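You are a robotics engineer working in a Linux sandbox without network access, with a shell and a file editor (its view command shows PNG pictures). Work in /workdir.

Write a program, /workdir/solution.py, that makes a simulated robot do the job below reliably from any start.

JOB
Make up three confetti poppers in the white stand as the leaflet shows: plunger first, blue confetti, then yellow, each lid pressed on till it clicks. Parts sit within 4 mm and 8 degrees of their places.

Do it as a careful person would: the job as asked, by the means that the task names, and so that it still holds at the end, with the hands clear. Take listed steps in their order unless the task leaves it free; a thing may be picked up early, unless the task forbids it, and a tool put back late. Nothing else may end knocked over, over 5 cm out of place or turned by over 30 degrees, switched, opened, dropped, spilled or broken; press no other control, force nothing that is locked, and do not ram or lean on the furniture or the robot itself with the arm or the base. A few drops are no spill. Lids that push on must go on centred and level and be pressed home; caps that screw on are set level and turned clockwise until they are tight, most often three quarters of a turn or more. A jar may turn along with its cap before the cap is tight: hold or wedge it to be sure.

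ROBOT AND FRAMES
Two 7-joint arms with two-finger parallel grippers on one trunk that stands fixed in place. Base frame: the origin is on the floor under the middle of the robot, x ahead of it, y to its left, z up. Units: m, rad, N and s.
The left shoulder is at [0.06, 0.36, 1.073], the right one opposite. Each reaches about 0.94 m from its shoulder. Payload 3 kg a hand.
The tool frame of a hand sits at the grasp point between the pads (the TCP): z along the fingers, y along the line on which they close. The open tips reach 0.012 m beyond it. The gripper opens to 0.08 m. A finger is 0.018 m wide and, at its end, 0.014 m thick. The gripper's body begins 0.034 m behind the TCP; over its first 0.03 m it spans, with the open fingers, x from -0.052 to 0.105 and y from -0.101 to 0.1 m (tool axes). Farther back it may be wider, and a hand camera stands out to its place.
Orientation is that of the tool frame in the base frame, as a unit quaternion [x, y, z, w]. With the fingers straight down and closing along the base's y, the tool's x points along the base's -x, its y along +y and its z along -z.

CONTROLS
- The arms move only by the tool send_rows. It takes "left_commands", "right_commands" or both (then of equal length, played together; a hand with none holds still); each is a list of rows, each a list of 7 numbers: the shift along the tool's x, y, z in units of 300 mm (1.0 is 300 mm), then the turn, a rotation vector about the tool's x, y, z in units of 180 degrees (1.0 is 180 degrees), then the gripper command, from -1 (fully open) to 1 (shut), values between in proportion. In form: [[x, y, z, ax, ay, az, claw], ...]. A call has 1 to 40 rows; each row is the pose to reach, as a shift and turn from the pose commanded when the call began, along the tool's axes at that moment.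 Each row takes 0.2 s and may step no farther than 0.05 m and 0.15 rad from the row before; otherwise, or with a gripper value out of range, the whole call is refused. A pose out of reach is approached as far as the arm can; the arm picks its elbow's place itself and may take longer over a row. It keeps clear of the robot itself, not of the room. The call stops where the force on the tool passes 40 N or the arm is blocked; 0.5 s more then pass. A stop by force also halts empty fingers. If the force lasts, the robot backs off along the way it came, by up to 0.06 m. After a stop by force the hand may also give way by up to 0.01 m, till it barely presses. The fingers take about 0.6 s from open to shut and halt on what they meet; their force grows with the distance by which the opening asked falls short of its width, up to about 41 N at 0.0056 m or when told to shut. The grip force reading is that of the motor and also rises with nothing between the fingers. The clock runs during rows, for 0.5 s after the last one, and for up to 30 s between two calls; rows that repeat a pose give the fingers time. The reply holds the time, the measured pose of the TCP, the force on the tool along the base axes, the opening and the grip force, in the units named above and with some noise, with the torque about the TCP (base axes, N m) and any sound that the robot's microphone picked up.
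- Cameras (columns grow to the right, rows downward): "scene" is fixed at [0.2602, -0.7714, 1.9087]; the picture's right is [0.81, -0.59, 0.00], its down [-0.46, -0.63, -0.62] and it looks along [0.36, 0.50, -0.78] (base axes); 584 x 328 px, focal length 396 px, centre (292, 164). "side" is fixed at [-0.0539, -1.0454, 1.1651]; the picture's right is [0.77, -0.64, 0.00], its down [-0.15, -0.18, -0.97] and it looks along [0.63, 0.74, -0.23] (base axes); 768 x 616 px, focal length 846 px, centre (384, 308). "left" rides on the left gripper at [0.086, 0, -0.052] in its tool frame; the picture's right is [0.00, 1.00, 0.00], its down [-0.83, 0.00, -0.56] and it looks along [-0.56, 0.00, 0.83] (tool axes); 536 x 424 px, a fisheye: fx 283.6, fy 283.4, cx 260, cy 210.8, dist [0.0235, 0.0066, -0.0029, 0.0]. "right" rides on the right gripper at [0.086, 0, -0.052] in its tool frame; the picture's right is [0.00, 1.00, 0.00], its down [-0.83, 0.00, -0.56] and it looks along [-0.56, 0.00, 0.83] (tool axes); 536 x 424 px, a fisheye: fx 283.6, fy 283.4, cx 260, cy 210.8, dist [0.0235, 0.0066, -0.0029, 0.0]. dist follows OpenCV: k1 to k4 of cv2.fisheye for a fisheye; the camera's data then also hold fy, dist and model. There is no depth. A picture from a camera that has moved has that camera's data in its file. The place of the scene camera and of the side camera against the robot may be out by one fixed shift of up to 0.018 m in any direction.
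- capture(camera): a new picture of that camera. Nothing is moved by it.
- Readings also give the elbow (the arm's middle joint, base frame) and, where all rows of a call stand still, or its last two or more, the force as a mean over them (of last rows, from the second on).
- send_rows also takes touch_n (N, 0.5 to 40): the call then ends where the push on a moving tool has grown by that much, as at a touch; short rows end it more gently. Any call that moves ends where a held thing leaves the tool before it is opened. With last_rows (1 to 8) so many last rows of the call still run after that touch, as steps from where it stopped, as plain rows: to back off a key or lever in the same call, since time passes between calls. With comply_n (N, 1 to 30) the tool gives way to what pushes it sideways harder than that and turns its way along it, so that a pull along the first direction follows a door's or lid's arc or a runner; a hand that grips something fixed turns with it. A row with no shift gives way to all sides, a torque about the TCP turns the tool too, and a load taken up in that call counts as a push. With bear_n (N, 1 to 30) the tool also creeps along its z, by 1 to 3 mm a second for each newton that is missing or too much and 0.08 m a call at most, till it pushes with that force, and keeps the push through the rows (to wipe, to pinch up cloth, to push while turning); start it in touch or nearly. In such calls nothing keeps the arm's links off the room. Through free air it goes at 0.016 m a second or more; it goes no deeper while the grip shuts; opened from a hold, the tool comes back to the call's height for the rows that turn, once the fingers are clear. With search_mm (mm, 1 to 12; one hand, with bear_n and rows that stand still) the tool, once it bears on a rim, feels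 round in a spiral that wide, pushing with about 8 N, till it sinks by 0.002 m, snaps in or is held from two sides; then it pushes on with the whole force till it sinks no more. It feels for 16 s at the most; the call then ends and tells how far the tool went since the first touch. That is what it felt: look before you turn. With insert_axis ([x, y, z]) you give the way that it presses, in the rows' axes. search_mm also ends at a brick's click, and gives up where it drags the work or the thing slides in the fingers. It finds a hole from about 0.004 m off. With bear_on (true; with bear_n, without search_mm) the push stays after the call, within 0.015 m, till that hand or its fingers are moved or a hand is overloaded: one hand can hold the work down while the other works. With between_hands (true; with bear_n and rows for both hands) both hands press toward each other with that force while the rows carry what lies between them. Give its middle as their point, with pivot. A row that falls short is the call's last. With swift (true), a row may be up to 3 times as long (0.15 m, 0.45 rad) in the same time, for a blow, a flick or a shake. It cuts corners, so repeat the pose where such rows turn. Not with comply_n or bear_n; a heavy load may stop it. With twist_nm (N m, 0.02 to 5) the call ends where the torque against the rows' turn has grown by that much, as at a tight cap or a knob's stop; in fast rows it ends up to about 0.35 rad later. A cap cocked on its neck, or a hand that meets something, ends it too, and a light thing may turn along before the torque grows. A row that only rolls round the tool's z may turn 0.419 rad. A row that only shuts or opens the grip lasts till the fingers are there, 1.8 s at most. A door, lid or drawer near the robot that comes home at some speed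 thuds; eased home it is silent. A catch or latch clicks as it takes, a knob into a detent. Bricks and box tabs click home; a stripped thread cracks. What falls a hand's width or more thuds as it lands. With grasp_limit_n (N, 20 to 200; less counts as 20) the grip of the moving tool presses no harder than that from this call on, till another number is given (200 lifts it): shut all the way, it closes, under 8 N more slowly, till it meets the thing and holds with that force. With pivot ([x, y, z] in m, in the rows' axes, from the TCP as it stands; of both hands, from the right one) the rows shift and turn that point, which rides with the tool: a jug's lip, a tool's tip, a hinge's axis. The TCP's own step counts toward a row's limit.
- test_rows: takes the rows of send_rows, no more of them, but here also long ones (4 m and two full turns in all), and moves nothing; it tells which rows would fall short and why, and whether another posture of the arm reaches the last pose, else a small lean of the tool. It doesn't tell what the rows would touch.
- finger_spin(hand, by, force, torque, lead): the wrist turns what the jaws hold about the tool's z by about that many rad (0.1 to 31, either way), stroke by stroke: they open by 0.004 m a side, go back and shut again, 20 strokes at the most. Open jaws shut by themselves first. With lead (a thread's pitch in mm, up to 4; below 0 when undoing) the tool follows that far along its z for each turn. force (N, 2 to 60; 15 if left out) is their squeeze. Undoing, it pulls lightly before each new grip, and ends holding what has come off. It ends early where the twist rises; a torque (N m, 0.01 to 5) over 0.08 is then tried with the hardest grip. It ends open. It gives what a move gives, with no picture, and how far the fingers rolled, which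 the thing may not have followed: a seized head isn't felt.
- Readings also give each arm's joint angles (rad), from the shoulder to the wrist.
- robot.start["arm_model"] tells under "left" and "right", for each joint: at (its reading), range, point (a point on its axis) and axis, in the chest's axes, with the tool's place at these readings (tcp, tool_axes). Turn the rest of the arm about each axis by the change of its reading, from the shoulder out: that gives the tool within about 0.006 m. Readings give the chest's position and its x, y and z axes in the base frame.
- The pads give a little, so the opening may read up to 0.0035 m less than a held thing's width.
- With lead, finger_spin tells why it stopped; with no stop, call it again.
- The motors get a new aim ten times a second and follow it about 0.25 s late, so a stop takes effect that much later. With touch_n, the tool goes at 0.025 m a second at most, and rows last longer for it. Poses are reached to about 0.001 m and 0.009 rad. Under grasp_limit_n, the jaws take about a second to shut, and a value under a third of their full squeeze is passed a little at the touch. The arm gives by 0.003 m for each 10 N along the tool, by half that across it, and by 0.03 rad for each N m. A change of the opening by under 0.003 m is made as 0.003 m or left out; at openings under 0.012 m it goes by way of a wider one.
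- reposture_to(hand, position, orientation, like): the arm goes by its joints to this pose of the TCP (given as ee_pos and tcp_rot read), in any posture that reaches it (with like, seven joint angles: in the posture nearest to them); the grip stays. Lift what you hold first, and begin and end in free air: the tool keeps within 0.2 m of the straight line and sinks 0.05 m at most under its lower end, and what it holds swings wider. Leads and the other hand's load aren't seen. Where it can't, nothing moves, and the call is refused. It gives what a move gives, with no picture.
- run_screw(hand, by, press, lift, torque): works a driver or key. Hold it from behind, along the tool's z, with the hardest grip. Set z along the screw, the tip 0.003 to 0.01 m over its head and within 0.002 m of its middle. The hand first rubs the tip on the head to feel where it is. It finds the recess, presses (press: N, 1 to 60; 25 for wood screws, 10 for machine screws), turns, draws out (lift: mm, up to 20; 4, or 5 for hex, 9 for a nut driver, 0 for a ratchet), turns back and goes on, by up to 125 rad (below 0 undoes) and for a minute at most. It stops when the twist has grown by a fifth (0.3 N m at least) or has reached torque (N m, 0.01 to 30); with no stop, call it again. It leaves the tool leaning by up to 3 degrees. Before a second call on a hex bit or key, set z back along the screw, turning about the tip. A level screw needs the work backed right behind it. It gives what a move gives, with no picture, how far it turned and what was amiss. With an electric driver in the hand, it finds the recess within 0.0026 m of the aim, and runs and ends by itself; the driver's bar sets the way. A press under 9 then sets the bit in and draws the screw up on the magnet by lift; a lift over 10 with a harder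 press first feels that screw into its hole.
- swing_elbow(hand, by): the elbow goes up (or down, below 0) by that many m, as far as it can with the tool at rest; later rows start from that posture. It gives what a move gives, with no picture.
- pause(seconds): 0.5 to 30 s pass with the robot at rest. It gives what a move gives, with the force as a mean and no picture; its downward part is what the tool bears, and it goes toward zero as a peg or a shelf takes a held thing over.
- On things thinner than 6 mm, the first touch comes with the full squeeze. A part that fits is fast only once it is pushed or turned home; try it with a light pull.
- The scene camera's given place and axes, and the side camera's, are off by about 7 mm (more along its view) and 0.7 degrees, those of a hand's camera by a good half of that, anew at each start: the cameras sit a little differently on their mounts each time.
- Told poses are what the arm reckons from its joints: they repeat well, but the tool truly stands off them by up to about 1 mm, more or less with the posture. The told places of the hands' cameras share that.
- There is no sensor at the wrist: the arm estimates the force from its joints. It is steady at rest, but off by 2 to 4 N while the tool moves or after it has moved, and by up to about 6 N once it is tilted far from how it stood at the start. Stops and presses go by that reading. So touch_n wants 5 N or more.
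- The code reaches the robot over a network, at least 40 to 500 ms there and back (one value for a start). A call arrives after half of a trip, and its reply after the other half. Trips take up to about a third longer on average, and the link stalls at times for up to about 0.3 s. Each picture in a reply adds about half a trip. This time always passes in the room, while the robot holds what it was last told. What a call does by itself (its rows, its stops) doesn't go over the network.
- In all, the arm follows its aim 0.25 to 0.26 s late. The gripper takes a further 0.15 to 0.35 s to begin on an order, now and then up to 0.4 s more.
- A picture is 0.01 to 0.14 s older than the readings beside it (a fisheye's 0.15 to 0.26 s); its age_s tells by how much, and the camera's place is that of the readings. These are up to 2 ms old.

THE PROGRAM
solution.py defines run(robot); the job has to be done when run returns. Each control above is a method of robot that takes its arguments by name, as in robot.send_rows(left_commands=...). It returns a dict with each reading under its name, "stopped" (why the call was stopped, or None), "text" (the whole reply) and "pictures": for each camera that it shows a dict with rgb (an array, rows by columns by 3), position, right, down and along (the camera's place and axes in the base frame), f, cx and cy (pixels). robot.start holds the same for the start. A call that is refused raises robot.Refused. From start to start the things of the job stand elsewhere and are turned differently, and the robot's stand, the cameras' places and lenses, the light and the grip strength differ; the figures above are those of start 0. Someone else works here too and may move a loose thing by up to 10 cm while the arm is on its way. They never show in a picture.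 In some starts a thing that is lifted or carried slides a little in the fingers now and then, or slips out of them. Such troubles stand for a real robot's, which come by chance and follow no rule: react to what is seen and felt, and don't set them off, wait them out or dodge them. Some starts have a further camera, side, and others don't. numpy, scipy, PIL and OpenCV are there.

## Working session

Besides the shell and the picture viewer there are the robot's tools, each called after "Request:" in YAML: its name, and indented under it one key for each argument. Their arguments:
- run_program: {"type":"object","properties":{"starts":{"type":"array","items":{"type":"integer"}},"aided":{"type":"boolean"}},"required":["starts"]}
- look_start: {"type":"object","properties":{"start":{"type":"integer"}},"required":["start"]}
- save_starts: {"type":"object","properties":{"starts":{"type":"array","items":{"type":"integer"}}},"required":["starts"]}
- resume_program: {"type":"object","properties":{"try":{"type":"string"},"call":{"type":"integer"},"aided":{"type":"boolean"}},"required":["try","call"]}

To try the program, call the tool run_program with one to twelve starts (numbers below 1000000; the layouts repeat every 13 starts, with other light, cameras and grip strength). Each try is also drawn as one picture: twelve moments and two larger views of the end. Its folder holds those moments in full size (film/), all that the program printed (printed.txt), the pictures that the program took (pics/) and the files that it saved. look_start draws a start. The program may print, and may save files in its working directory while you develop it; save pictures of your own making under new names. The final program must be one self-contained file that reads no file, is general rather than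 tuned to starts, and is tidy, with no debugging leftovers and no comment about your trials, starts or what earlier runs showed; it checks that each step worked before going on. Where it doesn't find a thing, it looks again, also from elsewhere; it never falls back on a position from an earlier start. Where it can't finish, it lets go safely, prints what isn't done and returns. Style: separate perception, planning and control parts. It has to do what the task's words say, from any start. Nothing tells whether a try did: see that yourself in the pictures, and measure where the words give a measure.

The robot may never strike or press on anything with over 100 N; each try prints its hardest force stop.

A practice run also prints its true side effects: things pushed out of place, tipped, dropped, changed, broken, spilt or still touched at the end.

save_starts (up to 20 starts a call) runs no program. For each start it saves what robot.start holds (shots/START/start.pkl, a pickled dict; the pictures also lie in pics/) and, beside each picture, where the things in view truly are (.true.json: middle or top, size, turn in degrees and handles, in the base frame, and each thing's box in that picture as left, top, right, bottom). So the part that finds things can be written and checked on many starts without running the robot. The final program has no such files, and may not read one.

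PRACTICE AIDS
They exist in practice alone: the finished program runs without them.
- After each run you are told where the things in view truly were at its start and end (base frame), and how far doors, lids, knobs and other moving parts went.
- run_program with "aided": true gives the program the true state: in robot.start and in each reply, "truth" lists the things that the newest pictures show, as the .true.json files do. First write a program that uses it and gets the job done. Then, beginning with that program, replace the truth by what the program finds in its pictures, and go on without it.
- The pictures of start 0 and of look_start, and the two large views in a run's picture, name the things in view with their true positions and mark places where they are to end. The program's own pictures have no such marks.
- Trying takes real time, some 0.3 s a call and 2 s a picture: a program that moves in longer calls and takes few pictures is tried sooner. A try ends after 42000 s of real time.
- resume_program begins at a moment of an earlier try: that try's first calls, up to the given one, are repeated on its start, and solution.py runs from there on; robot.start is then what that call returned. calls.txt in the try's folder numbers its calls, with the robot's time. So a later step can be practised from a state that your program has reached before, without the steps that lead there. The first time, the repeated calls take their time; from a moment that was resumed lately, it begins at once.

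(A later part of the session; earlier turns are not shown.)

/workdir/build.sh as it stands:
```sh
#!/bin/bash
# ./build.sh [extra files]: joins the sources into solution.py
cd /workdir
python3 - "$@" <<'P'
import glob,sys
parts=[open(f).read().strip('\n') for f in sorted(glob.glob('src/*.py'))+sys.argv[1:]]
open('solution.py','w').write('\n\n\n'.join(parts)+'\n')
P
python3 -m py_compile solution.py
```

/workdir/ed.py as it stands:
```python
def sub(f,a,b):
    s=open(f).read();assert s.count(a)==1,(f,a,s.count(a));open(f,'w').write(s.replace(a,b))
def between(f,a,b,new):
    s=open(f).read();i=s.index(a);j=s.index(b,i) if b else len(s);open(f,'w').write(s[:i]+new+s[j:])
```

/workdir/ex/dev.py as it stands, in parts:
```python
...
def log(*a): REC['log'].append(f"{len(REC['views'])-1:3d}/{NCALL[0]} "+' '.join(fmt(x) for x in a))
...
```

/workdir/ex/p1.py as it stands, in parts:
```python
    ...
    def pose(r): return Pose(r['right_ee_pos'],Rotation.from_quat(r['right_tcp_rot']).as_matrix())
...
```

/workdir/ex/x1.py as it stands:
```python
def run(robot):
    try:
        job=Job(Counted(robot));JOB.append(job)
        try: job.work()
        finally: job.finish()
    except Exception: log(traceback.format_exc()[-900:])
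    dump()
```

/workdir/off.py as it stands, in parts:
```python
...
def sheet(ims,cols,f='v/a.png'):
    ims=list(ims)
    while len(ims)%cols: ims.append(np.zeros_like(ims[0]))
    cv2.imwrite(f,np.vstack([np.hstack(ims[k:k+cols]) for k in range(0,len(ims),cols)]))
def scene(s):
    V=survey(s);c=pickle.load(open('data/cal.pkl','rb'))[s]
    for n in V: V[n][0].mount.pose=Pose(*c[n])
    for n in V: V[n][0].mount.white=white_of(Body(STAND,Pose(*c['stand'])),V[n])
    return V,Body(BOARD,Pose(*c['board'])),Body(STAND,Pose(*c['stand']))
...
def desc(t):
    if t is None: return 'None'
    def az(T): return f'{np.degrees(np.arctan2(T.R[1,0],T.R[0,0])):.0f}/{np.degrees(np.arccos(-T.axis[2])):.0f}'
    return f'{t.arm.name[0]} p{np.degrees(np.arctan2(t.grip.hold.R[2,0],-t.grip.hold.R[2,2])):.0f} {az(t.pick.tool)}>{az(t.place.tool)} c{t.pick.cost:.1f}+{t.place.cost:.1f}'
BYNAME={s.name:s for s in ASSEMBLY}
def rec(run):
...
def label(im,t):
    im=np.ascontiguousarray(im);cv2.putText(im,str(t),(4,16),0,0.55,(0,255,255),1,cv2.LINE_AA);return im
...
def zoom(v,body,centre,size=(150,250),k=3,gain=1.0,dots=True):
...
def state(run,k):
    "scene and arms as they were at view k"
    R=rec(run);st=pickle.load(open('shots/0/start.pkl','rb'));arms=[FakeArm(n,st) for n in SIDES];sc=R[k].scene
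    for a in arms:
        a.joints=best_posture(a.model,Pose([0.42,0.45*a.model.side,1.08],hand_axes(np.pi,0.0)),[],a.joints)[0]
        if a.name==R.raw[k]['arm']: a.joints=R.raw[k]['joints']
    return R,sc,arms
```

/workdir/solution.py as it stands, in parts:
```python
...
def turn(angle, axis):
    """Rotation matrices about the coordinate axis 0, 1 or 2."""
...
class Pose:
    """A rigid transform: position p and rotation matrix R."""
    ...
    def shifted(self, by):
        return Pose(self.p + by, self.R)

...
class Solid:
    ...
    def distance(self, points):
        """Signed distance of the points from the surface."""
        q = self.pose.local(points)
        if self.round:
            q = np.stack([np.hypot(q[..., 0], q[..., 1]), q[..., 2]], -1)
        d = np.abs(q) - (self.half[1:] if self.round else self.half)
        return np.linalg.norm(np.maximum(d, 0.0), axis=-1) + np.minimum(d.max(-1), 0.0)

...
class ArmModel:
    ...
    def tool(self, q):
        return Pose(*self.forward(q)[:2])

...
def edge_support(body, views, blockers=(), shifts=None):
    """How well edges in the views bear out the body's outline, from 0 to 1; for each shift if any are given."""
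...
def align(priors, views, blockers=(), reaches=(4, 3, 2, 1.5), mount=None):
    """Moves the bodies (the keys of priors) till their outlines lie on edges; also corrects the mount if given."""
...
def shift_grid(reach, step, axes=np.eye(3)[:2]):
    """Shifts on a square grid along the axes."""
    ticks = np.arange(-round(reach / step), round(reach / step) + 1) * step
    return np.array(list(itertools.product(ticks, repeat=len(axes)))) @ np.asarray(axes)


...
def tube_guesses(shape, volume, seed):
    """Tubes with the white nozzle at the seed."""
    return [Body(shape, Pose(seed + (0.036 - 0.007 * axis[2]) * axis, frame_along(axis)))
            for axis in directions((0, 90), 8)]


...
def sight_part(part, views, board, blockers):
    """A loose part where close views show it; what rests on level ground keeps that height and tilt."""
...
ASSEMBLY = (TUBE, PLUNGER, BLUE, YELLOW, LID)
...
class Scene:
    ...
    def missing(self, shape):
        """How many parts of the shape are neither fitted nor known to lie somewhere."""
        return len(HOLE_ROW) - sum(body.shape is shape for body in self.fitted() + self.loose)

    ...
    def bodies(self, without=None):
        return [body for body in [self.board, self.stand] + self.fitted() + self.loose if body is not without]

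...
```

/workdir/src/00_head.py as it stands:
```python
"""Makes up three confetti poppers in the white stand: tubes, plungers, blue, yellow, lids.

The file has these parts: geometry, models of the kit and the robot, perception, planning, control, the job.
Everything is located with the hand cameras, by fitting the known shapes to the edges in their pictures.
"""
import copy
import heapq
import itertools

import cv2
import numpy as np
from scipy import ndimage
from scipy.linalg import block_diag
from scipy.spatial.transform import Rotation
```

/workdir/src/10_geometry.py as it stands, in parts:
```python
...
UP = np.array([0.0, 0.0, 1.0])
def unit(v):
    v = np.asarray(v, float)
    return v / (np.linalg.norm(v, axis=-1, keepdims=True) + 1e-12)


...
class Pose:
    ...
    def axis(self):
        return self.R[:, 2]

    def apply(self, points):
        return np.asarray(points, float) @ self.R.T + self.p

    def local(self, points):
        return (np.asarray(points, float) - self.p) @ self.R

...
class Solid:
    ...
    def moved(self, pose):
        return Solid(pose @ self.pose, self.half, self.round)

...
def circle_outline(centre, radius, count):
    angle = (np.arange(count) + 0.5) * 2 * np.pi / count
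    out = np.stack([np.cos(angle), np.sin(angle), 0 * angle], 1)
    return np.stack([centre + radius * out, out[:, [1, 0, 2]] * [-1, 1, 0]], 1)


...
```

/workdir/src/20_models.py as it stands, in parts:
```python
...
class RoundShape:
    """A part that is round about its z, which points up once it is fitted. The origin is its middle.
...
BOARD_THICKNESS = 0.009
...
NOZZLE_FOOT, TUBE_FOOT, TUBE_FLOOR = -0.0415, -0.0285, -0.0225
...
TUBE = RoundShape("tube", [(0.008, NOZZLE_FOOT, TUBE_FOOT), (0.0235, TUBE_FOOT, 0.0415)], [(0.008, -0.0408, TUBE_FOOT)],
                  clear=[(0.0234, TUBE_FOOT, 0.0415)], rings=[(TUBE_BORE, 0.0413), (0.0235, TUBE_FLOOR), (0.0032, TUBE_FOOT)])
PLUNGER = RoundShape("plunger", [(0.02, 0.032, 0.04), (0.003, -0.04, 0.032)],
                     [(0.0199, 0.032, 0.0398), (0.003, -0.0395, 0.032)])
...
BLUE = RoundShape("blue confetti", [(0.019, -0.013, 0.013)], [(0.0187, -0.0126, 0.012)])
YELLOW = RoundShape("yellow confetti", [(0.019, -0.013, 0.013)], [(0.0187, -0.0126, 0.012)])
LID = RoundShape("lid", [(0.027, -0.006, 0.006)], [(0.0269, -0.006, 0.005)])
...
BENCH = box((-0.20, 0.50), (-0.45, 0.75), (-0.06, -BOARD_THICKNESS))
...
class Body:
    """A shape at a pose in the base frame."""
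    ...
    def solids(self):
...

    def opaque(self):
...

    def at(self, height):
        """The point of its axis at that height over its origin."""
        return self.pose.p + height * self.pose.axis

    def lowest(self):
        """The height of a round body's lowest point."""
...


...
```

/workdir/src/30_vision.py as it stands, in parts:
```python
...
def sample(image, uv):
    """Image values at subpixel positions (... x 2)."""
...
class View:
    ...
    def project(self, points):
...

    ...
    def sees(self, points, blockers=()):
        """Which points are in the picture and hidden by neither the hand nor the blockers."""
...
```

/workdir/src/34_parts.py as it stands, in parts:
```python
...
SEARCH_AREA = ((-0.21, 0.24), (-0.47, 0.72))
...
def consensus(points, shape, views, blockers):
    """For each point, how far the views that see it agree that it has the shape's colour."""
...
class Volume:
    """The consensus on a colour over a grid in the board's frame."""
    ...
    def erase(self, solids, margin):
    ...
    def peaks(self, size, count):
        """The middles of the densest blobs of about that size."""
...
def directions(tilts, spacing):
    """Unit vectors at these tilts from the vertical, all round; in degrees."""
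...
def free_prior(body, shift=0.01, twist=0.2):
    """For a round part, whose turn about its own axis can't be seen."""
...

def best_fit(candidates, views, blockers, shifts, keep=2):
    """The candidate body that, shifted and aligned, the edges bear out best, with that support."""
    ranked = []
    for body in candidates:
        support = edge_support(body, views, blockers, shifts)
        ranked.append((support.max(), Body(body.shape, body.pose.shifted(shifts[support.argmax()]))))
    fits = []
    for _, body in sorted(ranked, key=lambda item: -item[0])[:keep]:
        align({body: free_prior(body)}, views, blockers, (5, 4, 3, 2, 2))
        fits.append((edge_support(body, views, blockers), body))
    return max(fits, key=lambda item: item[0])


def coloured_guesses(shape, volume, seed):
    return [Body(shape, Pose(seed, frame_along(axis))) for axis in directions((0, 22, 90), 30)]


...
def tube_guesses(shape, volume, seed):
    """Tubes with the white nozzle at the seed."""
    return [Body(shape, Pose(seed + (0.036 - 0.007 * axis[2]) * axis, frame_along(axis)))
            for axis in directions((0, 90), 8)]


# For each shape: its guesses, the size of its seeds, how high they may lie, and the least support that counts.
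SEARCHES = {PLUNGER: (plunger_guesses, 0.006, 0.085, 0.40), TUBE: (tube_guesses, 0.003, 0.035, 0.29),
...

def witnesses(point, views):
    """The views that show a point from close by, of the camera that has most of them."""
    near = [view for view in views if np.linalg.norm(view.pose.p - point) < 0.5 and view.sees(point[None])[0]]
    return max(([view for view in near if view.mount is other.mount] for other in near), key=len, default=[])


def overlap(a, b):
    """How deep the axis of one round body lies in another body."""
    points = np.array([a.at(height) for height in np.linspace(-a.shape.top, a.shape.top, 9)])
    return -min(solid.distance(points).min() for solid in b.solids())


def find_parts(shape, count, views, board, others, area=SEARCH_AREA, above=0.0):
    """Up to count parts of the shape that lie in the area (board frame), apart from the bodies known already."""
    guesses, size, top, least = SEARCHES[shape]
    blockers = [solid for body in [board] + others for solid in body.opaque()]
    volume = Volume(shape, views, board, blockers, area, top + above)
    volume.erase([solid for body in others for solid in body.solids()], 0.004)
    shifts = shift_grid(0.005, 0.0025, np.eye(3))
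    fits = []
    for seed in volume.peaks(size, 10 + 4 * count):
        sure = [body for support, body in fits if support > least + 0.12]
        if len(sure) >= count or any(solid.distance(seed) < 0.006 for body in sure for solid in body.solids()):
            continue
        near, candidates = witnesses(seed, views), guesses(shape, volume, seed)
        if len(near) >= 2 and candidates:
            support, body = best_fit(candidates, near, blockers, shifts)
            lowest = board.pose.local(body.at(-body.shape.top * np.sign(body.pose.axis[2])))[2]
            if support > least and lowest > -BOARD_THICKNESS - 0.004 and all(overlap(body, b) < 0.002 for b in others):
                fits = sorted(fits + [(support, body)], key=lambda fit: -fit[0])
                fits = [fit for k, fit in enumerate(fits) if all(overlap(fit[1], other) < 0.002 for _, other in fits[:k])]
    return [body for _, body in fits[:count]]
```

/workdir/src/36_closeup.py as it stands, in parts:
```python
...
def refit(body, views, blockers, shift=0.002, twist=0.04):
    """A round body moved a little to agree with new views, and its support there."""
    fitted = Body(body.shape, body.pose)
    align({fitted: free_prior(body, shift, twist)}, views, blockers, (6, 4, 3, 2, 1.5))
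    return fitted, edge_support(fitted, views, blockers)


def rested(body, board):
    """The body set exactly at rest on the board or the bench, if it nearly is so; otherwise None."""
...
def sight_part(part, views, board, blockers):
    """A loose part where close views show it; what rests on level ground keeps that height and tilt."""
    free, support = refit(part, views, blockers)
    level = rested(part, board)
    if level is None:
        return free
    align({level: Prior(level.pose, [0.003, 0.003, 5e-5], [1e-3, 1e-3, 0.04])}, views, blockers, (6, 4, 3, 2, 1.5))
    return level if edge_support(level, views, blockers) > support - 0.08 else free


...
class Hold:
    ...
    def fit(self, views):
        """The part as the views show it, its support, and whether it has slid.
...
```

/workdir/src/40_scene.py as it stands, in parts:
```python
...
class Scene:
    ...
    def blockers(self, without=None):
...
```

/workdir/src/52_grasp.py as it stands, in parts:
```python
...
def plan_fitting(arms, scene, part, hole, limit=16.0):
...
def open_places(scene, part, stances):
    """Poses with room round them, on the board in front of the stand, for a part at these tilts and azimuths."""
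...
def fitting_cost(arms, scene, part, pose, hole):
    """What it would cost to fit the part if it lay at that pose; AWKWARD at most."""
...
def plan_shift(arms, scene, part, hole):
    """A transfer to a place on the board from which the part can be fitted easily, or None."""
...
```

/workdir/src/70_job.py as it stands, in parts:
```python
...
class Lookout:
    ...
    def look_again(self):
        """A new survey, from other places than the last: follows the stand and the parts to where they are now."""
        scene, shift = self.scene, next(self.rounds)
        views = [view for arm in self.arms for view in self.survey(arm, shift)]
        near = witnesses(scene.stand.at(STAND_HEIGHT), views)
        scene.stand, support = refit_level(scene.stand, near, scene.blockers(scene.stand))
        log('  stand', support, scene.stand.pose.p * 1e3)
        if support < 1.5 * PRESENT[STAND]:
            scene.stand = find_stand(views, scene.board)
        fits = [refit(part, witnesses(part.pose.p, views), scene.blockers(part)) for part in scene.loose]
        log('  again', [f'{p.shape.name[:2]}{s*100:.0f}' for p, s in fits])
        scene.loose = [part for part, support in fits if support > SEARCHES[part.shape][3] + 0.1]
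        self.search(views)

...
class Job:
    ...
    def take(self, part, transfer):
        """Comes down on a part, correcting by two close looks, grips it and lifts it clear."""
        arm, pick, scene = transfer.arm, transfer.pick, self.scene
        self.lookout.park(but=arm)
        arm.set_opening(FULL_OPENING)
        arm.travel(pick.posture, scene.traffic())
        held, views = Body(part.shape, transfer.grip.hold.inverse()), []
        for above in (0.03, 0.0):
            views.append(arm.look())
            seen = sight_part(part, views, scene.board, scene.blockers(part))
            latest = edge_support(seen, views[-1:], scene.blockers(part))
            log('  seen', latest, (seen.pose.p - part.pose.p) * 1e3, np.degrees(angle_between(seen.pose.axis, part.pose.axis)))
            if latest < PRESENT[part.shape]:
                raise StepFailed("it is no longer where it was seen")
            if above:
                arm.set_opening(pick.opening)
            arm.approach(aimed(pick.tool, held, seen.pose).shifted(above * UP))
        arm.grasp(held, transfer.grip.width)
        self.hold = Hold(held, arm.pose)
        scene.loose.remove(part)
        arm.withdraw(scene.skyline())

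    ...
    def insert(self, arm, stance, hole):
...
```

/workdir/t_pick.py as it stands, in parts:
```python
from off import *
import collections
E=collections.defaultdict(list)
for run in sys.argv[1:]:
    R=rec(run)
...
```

```bash
cd /workdir && grep -nE "^(27[89]|28[0-9]|29[0-9]|30[0-5])/" runs/013_start29/log.txt | grep -vE "fit |stand|tube |press|seated" | cut -c1-150 | head -30; grep -E "^ ?(5[7-9]|6[0-9]|7[0-9]|8[0-2])/" runs/013_start35/log.txt | grep -vE " stand|  tube " | cut -c1-140 | head -40
```

```text
345:278/1410    HEARD snap
347:278/1413 == lid 0 r w54 p20 80/20>30/20 c0.5+0.9 True
348:279/1420   seen 0.73 [-0.3 -0.1 -0.5] 0.59
349:280/1424   seen -0.0443 [-0.3 -0.1 -0.5] 0.59
350:280/1424   TROUBLE it is no longer where it was seen
351:280/1424   FAILED it is no longer where it was seen
353:291/1471   again ['bl70', 'ye79', 'li85', 'li1', 'pl62', 'tu10']
354:291/1471   found lid ['[-122.2 -344.2 7.4]1']
357:291/1471 == lid 0 r w54 p-20 -120/21>-0/70 c0.4+0.6 False
358:292/1476   seen 0.54 [0.7 0.7 -1.5] 1.05
359:293/1480   seen 0.54 [0.9 0.8 -1.5] 1.06
360:293/1483   gripped 0.0530 0.0540
362:294/1494   set down [0.1 0.5 -0.5] [-3.4 -3.3 4.2]
364:305/1544   again ['bl76', 'ye80', 'li86', 'pl58', 'tu10', 'li67']
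367:305/1544 == lid 0 r w54 p20 80/20>30/20 c0.5+0.9 True
 57/309     seated 0.33
 57/309 == plunger 1 l w40 p-70 -108/12>-180/70 c0.9+0.8 True
 58/314   seen 0.64 [0.4 0.0 -0.3] 0.40
 59/318   seen 0.55 [0.2 0.0 -0.2] 0.40
 59/321   gripped 0.0389 0.0400
 60/336     fit 0.60[0.7 -1.1] 0.41[2.5 2.9] 0.61[1.4 -1.6] 0.10
 60/336   load  0.60 [0.7 -0.1 -1.1] [0.0 -0.0 -0.0]
 61/339     fit 0.61[0.7 -0.9] 0.39[1.3 3.9] 0.60[0.3 -2.6] 3.06
 61/339   load  0.61 [0.7 -0.1 -0.9] [0.0 0.1 -0.1]
 62/342     fit 0.53[0.5 -1.1] 0.40[1.1 3.9] 0.53[0.5 -1.1] 0.16
 62/342   load  0.53 [0.5 -0.0 -1.1] [0.0 0.2 -0.1]
 62/344   peck (0, 0) [-0.0 0.2 2.5] 7.00
 63/355     seated -0.0507
 64/359     seated -0.0669
 65/363     seated -0.0695
 65/363     perched 0.50 [10.4 1.6 11.0] 6.62
 65/363   TROUBLE it doesn't sit in its place
 65/363   FAILED it doesn't sit in its place
 76/406   again ['bl73', 'bl79', 'bl75', 'ye80', 'ye79', 'ye83', 'li86', 'li74', 'li85', 'pl62', 'pl41']
 76/406   found plunger []
 76/406   found plunger []
 77/412     seated -0.0252
 78/416     seated -0.0430
 79/420     seated -0.0435
 79/420     perched 0.50 [12.5 2.8 10.2] 9.79
 79/420 == plunger 1 l w40 p-40 154/32>140/40 c0.6+0.5 True
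 80/424   seen 0.56 [-0.6 0.6 1.4] 1.33
 81/428   seen 0.49 [-0.6 0.7 1.5] 1.41
 81/431   gripped 0.0385 0.0400
 82/437     fit 0.44[-0.6 0.8] 0.45[0.8 1.1] 0.46[-0.5 3.6] 2.67
 82/437   load  0.44 [-0.6 -0.0 0.8] [0.1 -0.1 -0.1]
```

```bash
cd /workdir && export OMP_NUM_THREADS=1 && sed -n '352,356p' runs/013_start29/log.txt | cut -c1-120; cat > t_y.py <<'E'
from off import *
R,sc,arms=state('013_start29',292)
for b in sc.loose: print(b.shape.name,sc.board.pose.local(b.pose.p)*1e3,b.pose.axis)
print([len(p) for p in sc.poppers])
for p in [b for b in sc.loose if b.shape is LID]:
    t=time.time();print('fit',desc(plan_fitting(arms,sc,p,0)),'| shift',desc(plan_shift(arms,sc,p,0)),time.time()-t)
    pl=open_places(sc,p,[(0.0,0)]);print(len(pl),[(sc.board.pose.local(q.p)[:2]*1e3).round().tolist()+[round(fitting_cost(arms,sc,p,q,0),1)] for q in pl])
E
python3 t_y.py
```

```text
291/1471   stand 0.75 [800.3 18.5 747.3]
291/1471   again ['bl70', 'ye79', 'li85', 'li1', 'pl62', 'tu10']
291/1471   found lid ['[-122.2 -344.2 7.4]1']
291/1471   found tube []
291/1471   found tube ['[22.0 -106.6 152.6]87']
blue confetti [  99.8401 -199.5873   14.0534] [-0.0227 -0.0037  0.9997]
yellow confetti [  99.8731 -284.7076   14.4922] [-0.0369  0.0139  0.9992]
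lid [ -74.8794 -199.5413    6.5142] [-0.0014  0.0091  1.    ]
plunger [-76.3514 403.6403  12.3513] [-0.8078 -0.5446  0.2256]
lid [-122.1502 -344.2445    7.4216] [ 0.0056 -0.0175  0.9998]
tube [  22.0003 -106.6494  152.6158] [ 0.7003 -0.7114  0.0601]
[4, 5, 0]
fit None | shift None 10.449554443359375
19 [[-116.0, -150.0, 6.0], [-116.0, -120.0, 6.0], [-116.0, -90.0, 6.0], [-116.0, -60.0, 6.0], [-116.0, -30.0, 6.0], [-116.0, -0.0, 6.0], [-116.0, 30.0, 6.0], [-116.0, 60.0, 6.0], [-116.0, 90.0, 6.0], [-116.0, 120.0, 6.0], [-86.0, -150.0, 6.0], [-86.0, -120.0, 6.0], [-86.0, -90.0, 6.0], [-86.0, -60.0, 6.0], [-86.0, -30.0, 6.0], [-86.0, -0.0, 6.0], [-86.0, 30.0, 6.0], [-86.0, 60.0, 6.0], [-86.0, 90.0, 6.0]]
fit None | shift None 8.679304361343384
16 [[-116.0, -120.0, 6.0], [-116.0, -90.0, 6.0], [-116.0, -60.0, 6.0], [-116.0, -30.0, 6.0], [-116.0, -0.0, 6.0], [-116.0, 30.0, 6.0], [-116.0, 60.0, 6.0], [-116.0, 90.0, 6.0], [-116.0, 120.0, 6.0], [-86.0, -90.0, 6.0], [-86.0, -60.0, 6.0], [-86.0, -30.0, 6.0], [-86.0, -0.0, 6.0], [-86.0, 30.0, 6.0], [-86.0, 60.0, 6.0], [-86.0, 90.0, 6.0]]
```

```bash
cd /workdir && export OMP_NUM_THREADS=1 && cat > t_y.py <<'E'
from off import *
R=rec('013_start29')
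t=[b for b in R[306].scene.loose if b.shape is LID and abs(b.pose.axis[2])<.5][0];print(t.pose.p,t.pose.axis)
ims=[]
for k in range(294,len(R)):
    v=R[k];c=t.pose.p
    if v.sees(c[None])[0] and np.linalg.norm(v.pose.p-c)<0.42: ims.append(label(zoom(v,[t],c,(80,80),4,dots=False),f'{k} {unit(v.pose.p-c)@t.pose.axis:.2f}'))
print(len(ims));sheet(ims[:8],4)
E
python3 t_y.py
```

```text
[ 0.6346 -0.1003  0.7745] [-0.9994 -0.0114  0.0332]
13
```

View /workdir/v/a.png

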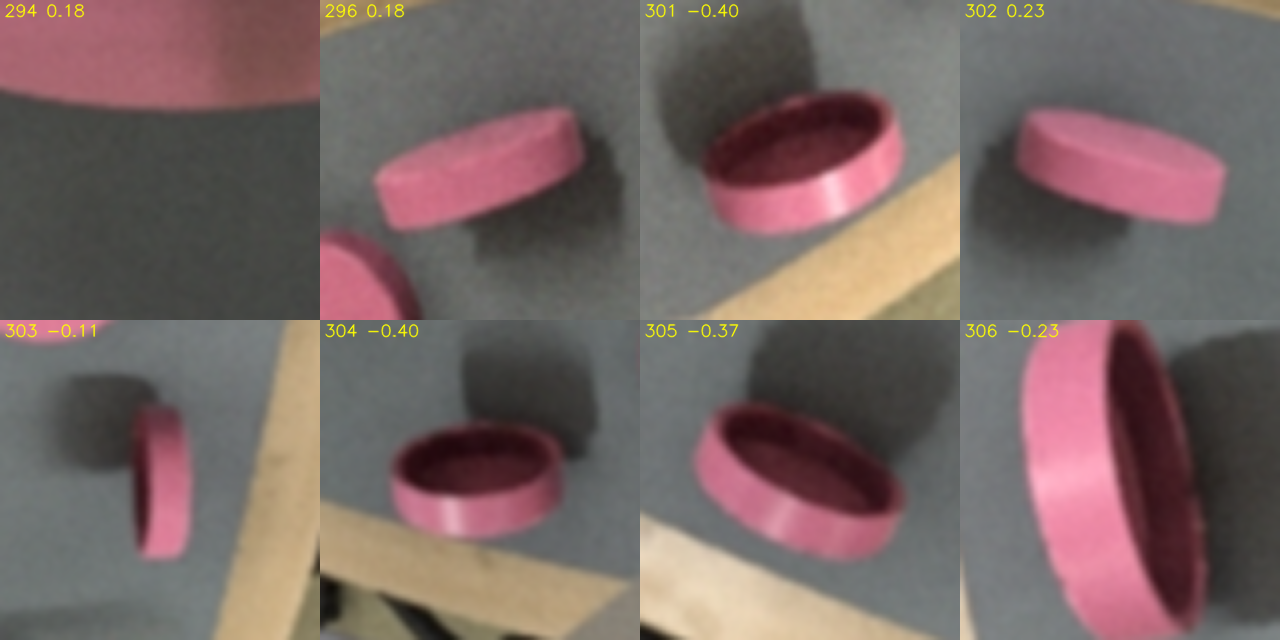

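```bash
cd /workdir && export OMP_NUM_THREADS=1 && cat ed.py && cat t_det.py && cat > t_y.py <<'E'
from off import *
def rough(lid,sign,v):
    face=lid.pose.apply(np.concatenate([circle_outline(sign*0.0055*UP,r,24)[:,0] for r in (0.008,0.014,0.018,0.021)]))
    c=unit(v.pose.p-lid.pose.p)@lid.pose.axis*sign
    if c<0.3 or not v.sees(face,v.scene.blockers()[:8]).all() or np.linalg.norm(v.pose.p-lid.pose.p)>0.5: return None
    return np.log(sample(v.rgb,v.project(face)).sum(1)+30).std()
R=rec('013_start29')
t=[b for b in R[306].scene.loose if b.shape is LID and abs(b.pose.axis[2])<.5][0]
for s in (1,-1): print(s,[f'{x:.2f}' for x in [rough(t,s,R[k]) for k in range(295,len(R))] if x is not None])
for run in sorted(glob.glob('runs/01[23]*')):
    R=rec(run[5:]);n=int(R.log[0].split('/')[0])+1;V=[R[k] for k in range(n)];o=run[5:]
    for t in [b for b in R[n].scene.loose if b.shape is LID]:
        x=[x for x in [rough(t,1,v) for v in witnesses(t.pose.p,V)] if x is not None];o+=f'  {len(x)}: {np.median(x):.3f} max {max(x):.2f}'
    print(o)
E
python3 t_y.py
```

```text
def sub(f,a,b):
    s=open(f).read();assert s.count(a)==1,(f,a,s.count(a));open(f,'w').write(s.replace(a,b))
def between(f,a,b,new):
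    s=open(f).read();i=s.index(a);j=s.index(b,i) if b else len(s);open(f,'w').write(s[:i]+new+s[j:])
from off import *
KEY={PLUNGER:'plunger',TUBE:'tube',BLUE:'blue',YELLOW:'yellow',LID:'lid'}
for s in map(int,sys.argv[1:]):
    V,b,st=scene(s);known=[st];o='';t=time.time()
    for shape in (BLUE,YELLOW,LID,PLUNGER,TUBE):
        vs=V['right']+V['left']
        f=find_parts(shape,3,vs,b,known);T=[x for x in truth(s) if KEY[shape] in x['name']];o+=' '+KEY[shape][:2]
        for x in f[:4]:
            k=min(T,key=lambda k:np.linalg.norm(k['centre']-x.pose.p));e=np.linalg.norm(k['centre']-x.pose.p)*1e3
            tilt=np.degrees(np.arccos(abs(x.pose.axis[2])))-min(k["tilt"],180-k["tilt"])
            o+=f' {edge_support(x,witnesses(x.pose.p,vs),b.opaque()+st.opaque())*100:.0f}'+(f'[{e:.0f}mm {tilt:.0f}d]' if e>3.5 or abs(tilt)>4 else '')
        if len(f)<3: o+=' MISSING'
        known+=f[:3]
    print(s,o,f'{time.time()-t:.0f}s',flush=True)
    pickle.dump([(KEY[x.shape],x.pose.p,x.pose.R) for x in known[1:]],open(f'data/parts{s}.pkl','wb'))
1 []
-1 ['0.21', '0.25', '0.21', '0.27', '0.13', '0.20', '0.22']
012_start23  5: 0.010 max 0.03  6: 0.012 max 0.04  3: 0.016 max 0.02
012_start24  5: 0.017 max 0.04  4: 0.014 max 0.04  4: 0.029 max 0.04
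012_start25  6: 0.015 max 0.02  5: 0.022 max 0.04  4: 0.035 max 0.04
012_start26  5: 0.016 max 0.03  4: 0.031 max 0.07  3: 0.021 max 0.02
012_start32  4: 0.019 max 0.04  5: 0.011 max 0.02  3: 0.015 max 0.02
012_start33  5: 0.017 max 0.03  3: 0.032 max 0.04  3: 0.021 max 0.05
013_start27  5: 0.015 max 0.03  3: 0.011 max 0.05  3: 0.027 max 0.04
013_start28  5: 0.019 max 0.03  4: 0.017 max 0.05  3: 0.032 max 0.04
013_start29  5: 0.022 max 0.05  5: 0.014 max 0.04  3: 0.035 max 0.04
013_start30  6: 0.011 max 0.03  4: 0.029 max 0.04  5: 0.012 max 0.02
013_start31  5: 0.016 max 0.03  5: 0.026 max 0.04  3: 0.034 max 0.04
013_start34  4: 0.008 max 0.04  3: 0.008 max 0.03  3: 0.012 max 0.02
013_start35  4: 0.013 max 0.01  3: 0.020 max 0.02  3: 0.009 max 0.04
013_start36  5: 0.012 max 0.03  6: 0.015 max 0.08  3: 0.016 max 0.02
```

```bash
cd /workdir && export OMP_NUM_THREADS=1 && cat > /tmp/e.py <<'E'
import sys;sys.path.insert(0,'/workdir')
from ed import *
f='src/20_models.py'
sub(f,'''PLUNGER = RoundShape("plunger",''','''NOZZLE = RoundShape("tube's nozzle", [(0.008, NOZZLE_FOOT, TUBE_FOOT)], [(0.008, -0.0408, TUBE_FOOT)])
PLUNGER = RoundShape("plunger",''')
f='src/34_parts.py'
between(f,'def best_fit(','def coloured_guesses','''def evidence(body, views, blockers=()):
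    """The edge support of a round body; where a tube's clear wall is faint, its white nozzle counts as much."""
    support = edge_support(body, views, blockers)
    if body.shape is TUBE:
        return max(support, (support + edge_support(Body(NOZZLE, body.pose), views, blockers)) / 2)
    return support


def best_fit(candidates, views, blockers, shifts, keep=2):
    """The candidate body that, shifted and aligned, the edges bear out best, with that support."""
    ranked = []
    for body in candidates:
        support = edge_support(body, views, blockers, shifts)
        ranked.append((support.max(), Body(body.shape, body.pose.shifted(shifts[support.argmax()]))))
    fits = []
    for _, body in sorted(ranked, key=lambda item: -item[0])[:keep]:
        align({body: free_prior(body)}, views, blockers, (5, 4, 3, 2, 2))
        fits.append((evidence(body, views, blockers), body))
    return max(fits, key=lambda item: item[0])


''')
sub(f,'for axis in directions((0, 90), 8)]','for axis in directions((0, 90, 180), 8)]')
between(f,'# For each shape: its guesses','def witnesses','''# For each shape: how it is guessed from a seed, the seeds' size, how high they may lie, the height on its axis
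# where its colour shows, and the least support that counts.
Search = collections.namedtuple("Search", "guesses size top mark least")
SEARCHES = {PLUNGER: Search(plunger_guesses, 0.006, 0.085, 0.036, 0.40), TUBE: Search(tube_guesses, 0.003, 0.085, -0.035, 0.26),
            BLUE: Search(coloured_guesses, 0.011, 0.035, 0.0, 0.42), YELLOW: Search(coloured_guesses, 0.011, 0.035, 0.0, 0.42),
            LID: Search(coloured_guesses, 0.014, 0.04, 0.0, 0.42)}


''')
between(f,'def overlap(a, b)',None,'''def overlap(a, b):
    """How deep a round body lies in another body."""
    points = a.pose.apply(np.concatenate([a.shape.rings[:, 0], np.linspace(-a.shape.top, a.shape.top, 9)[:, None] * UP]))
    return -min(solid.distance(points).min() for solid in b.solids())


def closed_side_up(lid, views, blockers):
    """The lid with its axis toward its closed side, which is evenly bright where the hollow side has shades."""
    face = np.concatenate([circle_outline(0.0 * UP, radius, 24)[:, 0] for radius in (0.008, 0.014, 0.018, 0.021)])
    votes = 0.0
    for view in views:
        facing = unit(view.pose.p - lid.pose.p) @ lid.pose.axis
        points = lid.pose.apply(face + np.sign(facing) * LID.top * UP)
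        if abs(facing) > 0.3 and view.sees(points, blockers).all():
            votes += facing * np.sign(0.075 - np.log(sample(view.rgb, view.project(points)).sum(1) + 30.0).std())
    return lid if votes >= 0.0 else Body(LID, lid.pose @ Pose(R=turn(np.pi, 0)))


def find_parts(shape, count, views, board, others, area=SEARCH_AREA, above=0.0):
    """Up to count parts of the shape that lie in the area (board frame), apart from the bodies known already."""
    search = SEARCHES[shape]
    blockers = [solid for body in [board] + others for solid in body.opaque()]
    volume = Volume(shape, views, board, blockers, area, search.top + above)
    volume.erase([solid for body in others for solid in body.solids()], 0.004)
    shifts = shift_grid(0.005, 0.0025, np.eye(3))
    fits = []
    for seed in volume.peaks(search.size, 14 + 4 * count):
        sure = [body for support, body in fits if support > search.least + 0.14]
        if len(sure) >= count or any(solid.distance(seed) < 0.006 for body in sure for solid in body.solids()):
            continue
        near, candidates = witnesses(seed, views), search.guesses(shape, volume, seed)
        if len(near) < 2 or not candidates:
            continue
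        support, body = best_fit(candidates, near, blockers, shifts)
        coloured = consensus(body.at(search.mark)[None], shape, near, blockers)[0] > 0.3
        sunk = body.lowest() < board.pose.p[2] - BOARD_THICKNESS - 0.005
        log('    cand', shape.name, support, coloured, sunk, max(overlap(body, other) for other in [board] + others))
        if support > search.least and coloured and not sunk and all(overlap(body, b) < 0.004 for b in [board] + others):
            body = closed_side_up(body, near, blockers) if shape is LID else body
            fits = sorted(fits + [(support, body)], key=lambda fit: -fit[0])
            fits = [fit for k, fit in enumerate(fits) if all(overlap(fit[1], other) < 0.004 for _, other in fits[:k])]
    return [body for _, body in fits[:count]]
''')
sub('src/00_head.py','import copy\n','import collections\nimport copy\n')
f='src/36_closeup.py'
sub(f,'''    return fitted, edge_support(fitted, views, blockers)


def rested''','''    return fitted, evidence(fitted, views, blockers)


def rested''')
sub(f,'''    """A loose part where close views show it; what rests on level ground keeps that height and tilt."""
    free, support''','''    """A loose part where close views show it; what rests on level ground keeps that height and tilt."""
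    shifts = shift_grid(0.009, 0.001)
    merit = edge_support(part, views, blockers, shifts) - 10.0 * np.linalg.norm(shifts, axis=1)
    part = Body(part.shape, part.pose.shifted(shifts[merit.argmax()]))
    free, support''')
sub(f,'return level if edge_support(level, views, blockers) > support','return level if evidence(level, views, blockers) > support')
f='src/70_job.py'
sub(f,'latest = edge_support(seen,','latest = evidence(seen,')
sub(f,'''        scene.loose = [part for part, support in fits if support > SEARCHES[part.shape][3] + 0.1]
''','''        scene.loose = [part for part, support in fits if support > SEARCHES[part.shape].least + 0.1 and part.shape is not LID]
''')
E
python3 /tmp/e.py && ./build.sh ex/dev.py ex/x1.py && cat > t_find.py <<'E'
from off import *
import solution
# replays the searches of recorded surveys and compares with what the run knew afterwards
class L(Lookout):
    def __init__(s,sc): s.scene=sc
for run in sys.argv[1:]:
    R=rec(run);n=int(R.log[0].split('/')[0])+1
    spans=[(0,n)]+[(k-10,k+1) for k in [int(l.split('/')[0]) for l in R.log if ' again ' in l]][:4]
    for a,b in spans:
        if b>=len(R): continue
        t=time.time();views=[R[k] for k in range(a,b)];sc=R[b].scene;ref=sc.loose;sc.loose=[];LOG=[];solution.log=lambda *x:LOG.append(x)
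        L(sc).search(views);o=''
        for p in sc.loose:
            d=min([np.linalg.norm(p.pose.p-q.pose.p)+0.02*np.linalg.norm(p.pose.axis-q.pose.axis)*(p.shape not in (BLUE,YELLOW)) for q in ref if q.shape is p.shape],default=1)
            if d>0.005: o+=f' NEW {p.shape.name[:4]} {(sc.board.pose.local(p.pose.p)*1e3).round()} {p.pose.axis.round(2)}'
        o+=''.join(f' MISSING {s.name[:4]}' for s in ASSEMBLY if sc.missing(s))
        rej=[f'{x[1][:2]}{x[2]*100:.0f}{"" if x[3] else "c"}{"s" if x[4] else ""}{"o" if x[5]>=0.004 else ""}' for x in LOG if x[0]=='    cand' and x[2]>SEARCHES[BYNAME[x[1]]].least and (not x[3] or x[4] or x[5]>=0.004)]
        print(run[4:],a,o,'rej',*rej,f'{time.time()-t:.0f}s',flush=True)
E
(timeout 560 python3 t_find.py 013_start29 013_start27 013_start28 013_start30 > v/o1.txt 2>&1 &  timeout 560 python3 t_find.py 013_start31 013_start34 013_start35 013_start36 012_start26 > v/o2.txt 2>&1; wait); cat v/o1.txt v/o2.txt
```

```text
start29 0  rej tu42cs tu37cs tu40cs tu40cs 43s
start29 37  rej 10s
start29 51  NEW lid [-108. -401.   12.] [-0.01 -0.04  1.  ] rej 10s
start29 65  rej 10s
start29 79  rej 10s
start27 0  rej tu43cs tu39cs 33s
start28 0  rej tu41cs tu44cs 36s
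start30 0  rej tu38cs 36s
start31 0  NEW tube [142. -49. 219.] [0.86 0.51 0.01] rej tu38so tu59co tu27c tu37c tu38co tu29c tu29c 71s
start31 41  rej 9s
start31 90  rej 3s
start34 0  rej tu33cs tu36cs tu28cso tu30cs tu28cso 51s
start35 0  rej tu48cs tu41cso 38s
start35 28  rej tu29cso tu26cso tu38cs tu37cs 25s
start35 66  rej 10s
start36 0  rej tu47cs tu37cs 40s
start26 0  MISSING blue rej bl71o tu40cs tu27cs tu38cs tu27c 55s
start26 48  rej 9s
start26 70  NEW lid [-163. -402.   17.] [-0.29 -0.15  0.94] rej 8s
```

```bash
cd /workdir && export OMP_NUM_THREADS=1 && cat > /tmp/e.py <<'E'
import sys;sys.path.insert(0,'/workdir')
from ed import *
sub('src/70_job.py',' + 0.1 and part.shape is not LID]',' + 0.1]')
f='src/34_parts.py'
between(f,'def overlap(a, b)','def closed_side_up','''def overlap(body, solids):
    """How deep a round body lies in the solids; below 0, how far it is from them."""
    axis = np.linspace(-body.shape.top, body.shape.top, 9)[:, None] * UP
    points = body.pose.apply(np.concatenate([body.shape.rings[:, 0], axis]))
    return -min(solid.distance(points).min() for solid in solids)


def could_lie(body, board, others):
    """Whether a body rests on something, without being sunk into the bench or into another body."""
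    bench, solids = BENCH.moved(board.pose), [solid for other in others for solid in other.solids()]
    return overlap(body, [bench] + solids) < 0.005 and overlap(body, [bench] + board.solids() + solids) > -0.008


''')
between(f,'        coloured = consensus(','    return [body for _, body in fits[:count]]','''        coloured = consensus(body.at(search.mark)[None], shape, near, blockers)[0] > 0.3
        log('    cand', shape.name, support, coloured, could_lie(body, board, others))
        if support > search.least + (0.0 if coloured else 0.18) and could_lie(body, board, others):
            body = closed_side_up(body, near, blockers) if shape is LID else body
            fits = sorted(fits + [(support, body)], key=lambda fit: -fit[0])
            fits = [fit for k, fit in enumerate(fits) if all(overlap(fit[1], other.solids()) < 0.005 for _, other in fits[:k])]
''')
sub('t_find.py','''{"s" if x[4] else ""}{"o" if x[5]>=0.004 else ""}''','''{"" if x[4] else "x"}''')
sub('t_find.py','(not x[3] or x[4] or x[5]>=0.004)','(not x[3] or not x[4])')
sub('t_find.py','ref=sc.loose;','ref=sc.loose;sc.poppers=R[b-1].scene.poppers;')
E
python3 /tmp/e.py && ./build.sh ex/dev.py ex/x1.py
(timeout 570 python3 t_find.py 013_start29 012_start23 012_start24 012_start25 012_start32 > v/o1.txt 2>&1 &  timeout 570 python3 t_find.py 013_start31 012_start26 013_start35 012_start33 013_start34 > v/o2.txt 2>&1; wait); cat v/o1.txt v/o2.txt
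```

```text
start29 0  rej tu42cx tu37cx tu40cx tu40cx 57s
start29 37  MISSING tube rej tu39cx tu44cx tu32cx tu40cx tu35x tu27x tu30c 41s
start29 51  NEW lid [-108. -401.   12.] [-0.01 -0.04  1.  ] NEW tube [-101.   37.   25.] [-1.    0.02  0.  ] rej tu33cx tu45cx tu32x tu27x tu38cx 27s
start29 65  NEW tube [ 73. 115.  40.] [-0.04 -1.    0.06] rej tu42cx tu44cx tu38cx tu39cx tu37cx tu42x tu27x 43s
start29 79  MISSING tube rej tu26cx tu36cx tu37cx tu32cx tu28cx tu36x tu27x tu27c 40s
start23 0  MISSING tube rej tu39cx tu30cx tu57x tu29cx tu30cx tu26cx tu33x 103s
start23 61  rej 12s
start23 81  NEW blue [-151. -415.   18.] [ 0.01 -0.09  1.  ] rej 10s
start23 92  rej 16s
start23 103  rej 12s
start24 0  rej tu33cx tu39cx tu43x 49s
start24 46  rej 14s
start25 0  rej tu27x tu60c 68s
start25 24  MISSING tube rej tu28cx tu30cx tu34x tu29x tu63cx tu28x tu30cx tu29cx 49s
start31 0  rej tu38x tu59c 53s
start31 41  rej 13s
start31 90  rej 4s
start26 0  rej tu40cx tu27cx tu38cx tu27x tu27cx 79s
start26 48  MISSING plun rej pl45cx 26s
start26 70  NEW lid [-163. -402.   17.] [-0.29 -0.15  0.94] rej 11s
start35 0  rej tu48cx tu41cx 55s
start35 28  rej tu28x tu29cx tu26cx tu38cx tu37cx 33s
start35 66  MISSING plun rej 22s
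start33 0  rej tu42cx tu37cx tu37cx 55s
start33 89  rej 3s
start33 102  NEW lid [ -90. -399.    9.] [ 0.   -0.03  1.  ] rej 3s
start34 0  rej tu33cx tu36cx tu28cx tu30cx tu28cx 74s
```

```bash
cd /workdir && export OMP_NUM_THREADS=1 && cat > t_y.py <<'E'
from off import *
import solution
for run,a,b in eval(sys.argv[1]):
    R=rec(run);views=[R[k] for k in range(a,b)];sc=R[b].scene;sc.poppers=R[b-1].scene.poppers
    print(run,a,'ref',[(sc.board.pose.local(t.pose.p)*1e3).round().tolist() for t in sc.loose if t.shape is TUBE])
    sc.loose=[t for t in sc.loose if t.shape is not TUBE]
    others=sc.bodies()[1:];board=sc.board;S=SEARCHES[TUBE]
    bl=sc.blockers();vol=Volume(TUBE,views,board,bl,SEARCH_AREA,S.top);vol.erase([s for o in others for s in o.solids()],0.004)
    for i,seed in enumerate(vol.peaks(S.size,30)):
        near=witnesses(seed,views)
        if len(near)<2: continue
        s,body=best_fit(tube_guesses(TUBE,vol,seed),near,bl,shift_grid(0.005,0.0025,np.eye(3)))
        c=consensus(body.at(S.mark)[None],TUBE,near,bl)[0]
        if s>0.26 and (c>0.3 or s>0.5):
            so=[x for o in others for x in o.solids()]
            print(f'  {i} s{s:.2f} wall{edge_support(body,near,bl):.2f} c{c:.1f} n{len(near)}',(board.pose.local(body.pose.p)*1e3).round(),body.pose.axis.round(2),f'bench {overlap(body,[BENCH.moved(board.pose)])*1e3:.0f} board {overlap(body,board.solids())*1e3:.0f} others {overlap(body,so)*1e3:.0f}')
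E
(python3 t_y.py "[('013_start29',37,48),('013_start29',65,76),('013_start29',79,90)]" > v/o1.txt 2>&1 & python3 t_y.py "[('012_start23',0,21),('012_start25',24,35)]" > v/o2.txt 2>&1; wait); cat v/o1.txt v/o2.txt; grep -E "^ ?(2[2-9]|3[0-9])/" runs/012_start25/log.txt | grep -E "==|FAIL|found|again|seated" | cut -c1-120
```

```text
013_start29 37 ref []
  9 s0.35 wall0.22 c1.0 n5 [-67.  37. -12.] [-0.01  0.03 -1.  ] bench 23 board 1 others -43
  22 s0.27 wall0.24 c0.7 n2 [ 194. -164.   77.] [-0.31  0.94  0.13] bench -59 board -61 others -73
013_start29 65 ref []
  6 s0.42 wall0.31 c1.0 n3 [-64.  36. -13.] [ 0.07 -0.01 -1.  ] bench 24 board 2 others -42
  22 s0.27 wall0.24 c0.4 n2 [ 241. -373.   68.] [ 0.99 -0.14 -0.01] bench -53 board -69 others -88
013_start29 79 ref []
  6 s0.36 wall0.23 c1.0 n5 [-66.  37. -11.] [ 0.    0.03 -1.  ] bench 23 board 1 others -43
  20 s0.27 wall0.24 c0.7 n2 [ 218. -230.   75.] [ 0.35 -0.94 -0.03] bench -59 board -67 others -80
  23 s0.29 wall0.29 c0.6 n2 [ 198. -186.   78.] [-0.31  0.95  0.02] bench -63 board -59 others -75
012_start23 0 ref [[15.0, 449.0, 33.0], [-118.0, -37.0, 40.0], [6.0, 370.0, 23.0]]
  2 s0.39 wall0.37 c1.0 n11 [  6. 370.  23.] [-0.99  0.16  0.  ] bench -9 board 0 others -49
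  3 s0.57 wall0.52 c1.0 n7 [-118.  -38.  -29.] [ 0.01 -0.01 -1.  ] bench 21 board 3 others -95
  5 s0.52 wall0.52 c0.9 n5 [ 15. 449.  33.] [-0. -0.  1.] bench -0 board -4 others -104
012_start25 24 ref [[95.0, 285.0, 45.0], [6.0, 362.0, 24.0], [-117.0, 52.0, 24.0]]
  0 s0.43 wall0.37 c1.0 n5 [-117.   52.   24.] [ 0.16 -0.99 -0.  ] bench -9 board -0 others -74
  1 s0.49 wall0.49 c1.0 n5 [  6. 362.  24.] [-0.99 -0.12  0.01] bench -9 board -0 others -36
  4 s0.34 wall0.34 c1.0 n3 [-140. -385.  -35.] [ 0.12  0.01 -0.99] bench 25 board 4 others -20
  6 s0.29 wall0.29 c0.4 n2 [219. -16.  73.] [-0.02 -1.   -0.08] bench -56 board -68 others -108
  17 s0.63 wall0.63 c0.0 n6 [ 94. 285. -24.] [-0.01 -0.01 -1.  ] bench 25 board 7 others -71
  21 s0.28 wall0.28 c0.6 n3 [ 232. -249.   73.] [ 0.3   0.95 -0.06] bench -57 board -75 others -94
 23/99   FAILED it is no longer where it was seen
 34/146   again ['bl70', 'bl75', 'bl74', 'ye80', 'ye76', 'ye73', 'li86', 'li88', 'li85', 'pl57', 'pl63', 'pl61', 'tu55',
 34/146   found tube ['[-117.2 51.7 23.7]90']
 34/146 == tube 0 r w47 p-45 109/46>-130/45 c0.7+0.6 True
```

```bash
cd /workdir && export OMP_NUM_THREADS=1 && cat > /tmp/e.py <<'E'
import sys;sys.path.insert(0,'/workdir')
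from ed import *
f='src/34_parts.py'
sub(f,'''        near, candidates = witnesses(seed, views), search.guesses(shape, volume, seed)
''','''        near = witnesses(seed, views)
        candidates = [body for body in search.guesses(shape, volume, seed) if body.lowest() > board.pose.p[2] - 0.025]
''')
sub('t_find.py',"if x[0]=='    cand' and x[2]>SEARCHES[BYNAME[x[1]]].least and (not x[3] or not x[4])]","if x[0]=='    cand' and x[2]>SEARCHES[BYNAME[x[1]]].least and (x[1]=='tube' and x[4] and x[2]<0.45 or x[2]>0.45 and not x[4])]")
E
python3 /tmp/e.py && ./build.sh ex/dev.py ex/x1.py
(timeout 570 python3 t_find.py 013_start29 012_start23 012_start24 012_start25 012_start32 > v/o1.txt 2>&1 &  timeout 570 python3 t_find.py 013_start31 012_start26 013_start35 012_start33 013_start34 013_start27 > v/o2.txt 2>&1; wait); cat v/o1.txt v/o2.txt
```

```text
start29 0  rej tu41 34s
start29 37  NEW tube [-101.   37.   24.] [-1.    0.02  0.  ] rej tu33 16s
start29 51  NEW lid [-108. -401.   12.] [-0.01 -0.04  1.  ] NEW tube [-101.   37.   25.] [-1.    0.02  0.  ] rej tu35 16s
start29 65  NEW tube [-101.   37.   24.] [-1.    0.01  0.01] rej tu35 17s
start29 79  NEW tube [-101.   37.   24.] [-1.    0.01  0.  ] rej tu33 16s
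start23 0  rej tu39 47s
start23 61  rej 7s
start23 81  NEW blue [-151. -415.   18.] [ 0.01 -0.09  1.  ] rej 6s
start23 92  rej 9s
start23 103  rej 6s
start24 0  rej 27s
start24 46  rej 8s
start25 0  rej tu42 45s
start25 24  rej tu43 19s
start32 0  rej 31s
start32 22  rej tu44 17s
start32 108  MISSING yell rej 2s
start32 119  rej 2s
start31 0  rej tu45 31s
start31 41  rej 7s
start31 90  rej 2s
start26 0  rej tu38 44s
start26 48  MISSING plun rej 15s
start26 70  NEW lid [-163. -402.   17.] [-0.29 -0.15  0.94] rej 6s
start35 0  rej tu44 31s
start35 28  rej 19s
start35 66  MISSING plun rej 12s
start33 0  rej 30s
start33 89  rej 2s
start33 102  NEW lid [ -90. -399.    9.] [ 0.   -0.03  1.  ] rej 2s
start34 0  rej tu39 45s
start27 0  rej 31s
```

```bash
cd /workdir && export OMP_NUM_THREADS=1 && grep -E "^ ?(9[5-9]|10[0-9])/" runs/012_start32/log.txt | grep -E "==|FAIL|found|again|seated|HEARD" | cut -c1-120; cat > t_y.py <<'E'
from off import *
import solution
grid=solution.shift_grid
for run in sys.argv[1:]:
    R=rec(run);ks=[int(l.split('/')[0]) for l in R.log if '  seen ' in l];o='';worst=0
    for k in ks:
        views=[R[j] for j in ([k-1,k] if k-1 in ks else [k])];sc=views[-1].scene;v=views[-1]
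        part=min(sc.loose,key=lambda b:np.linalg.norm((b.pose.p-v.tool.p)[:2]));bl=sc.blockers(part)
        a=sight_part(part,views,sc.board,bl)
        solution.shift_grid=lambda *x:np.zeros((1,3));b=sight_part(part,views,sc.board,bl);solution.shift_grid=grid
        d=np.linalg.norm(a.pose.p-b.pose.p)
        if d>0.0006: o+=f'\n   {k} {part.shape.name[:4]} new {((a.pose.p-part.pose.p)*1e3).round(1)} {evidence(a,views[-1:],bl):.2f} old {((b.pose.p-part.pose.p)*1e3).round(1)} {evidence(b,views[-1:],bl):.2f}'
    print(run,len(ks),o,flush=True)
E
(python3 t_y.py 013_start29 013_start27 013_start28 013_start30 012_start25 > v/o1.txt 2>&1 & python3 t_y.py 013_start31 013_start34 013_start35 013_start36 012_start32 > v/o2.txt 2>&1; wait); cat v/o1.txt v/o2.txt
```

```text
 95/582     seated 0.70 0.0000 True
 95/582 == yellow confetti 2 r w38 p40 -40/40>40/40 c0.7+1.1 True
101/623     seated 0.61 0.0000 True
101/623 == yellow confetti 1 r w38 p30 31/31>40/30 c0.8+0.8 True
107/659     seated 0.68 0.0000 True
107/659 == yellow confetti 0 r w38 p50 -10/47>30/50 c1.7+0.6 True
107/660   FAILED the right arm has no clear way
013_start29 45 
   36 tube new [0.2 7.  0. ] 0.49 old [0.2 1.9 0. ] 0.21
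013_start27 30 
013_start28 34 
013_start30 34 
   42 plun new [-0.9 -2.4  1.5] 0.70 old [-0.6 -2.5  0.8] 0.69
   43 plun new [-0.5 -2.8 -0.9] 0.59 old [-0.5 -2.7 -0.2] 0.60
012_start25 38 
013_start31 38 
013_start34 36 
013_start35 36 
013_start36 38 
   52 plun new [ 0.1 -2.1  1.1] 0.63 old [ 0.8 -1.5  1.1] 0.61
012_start32 38 
```

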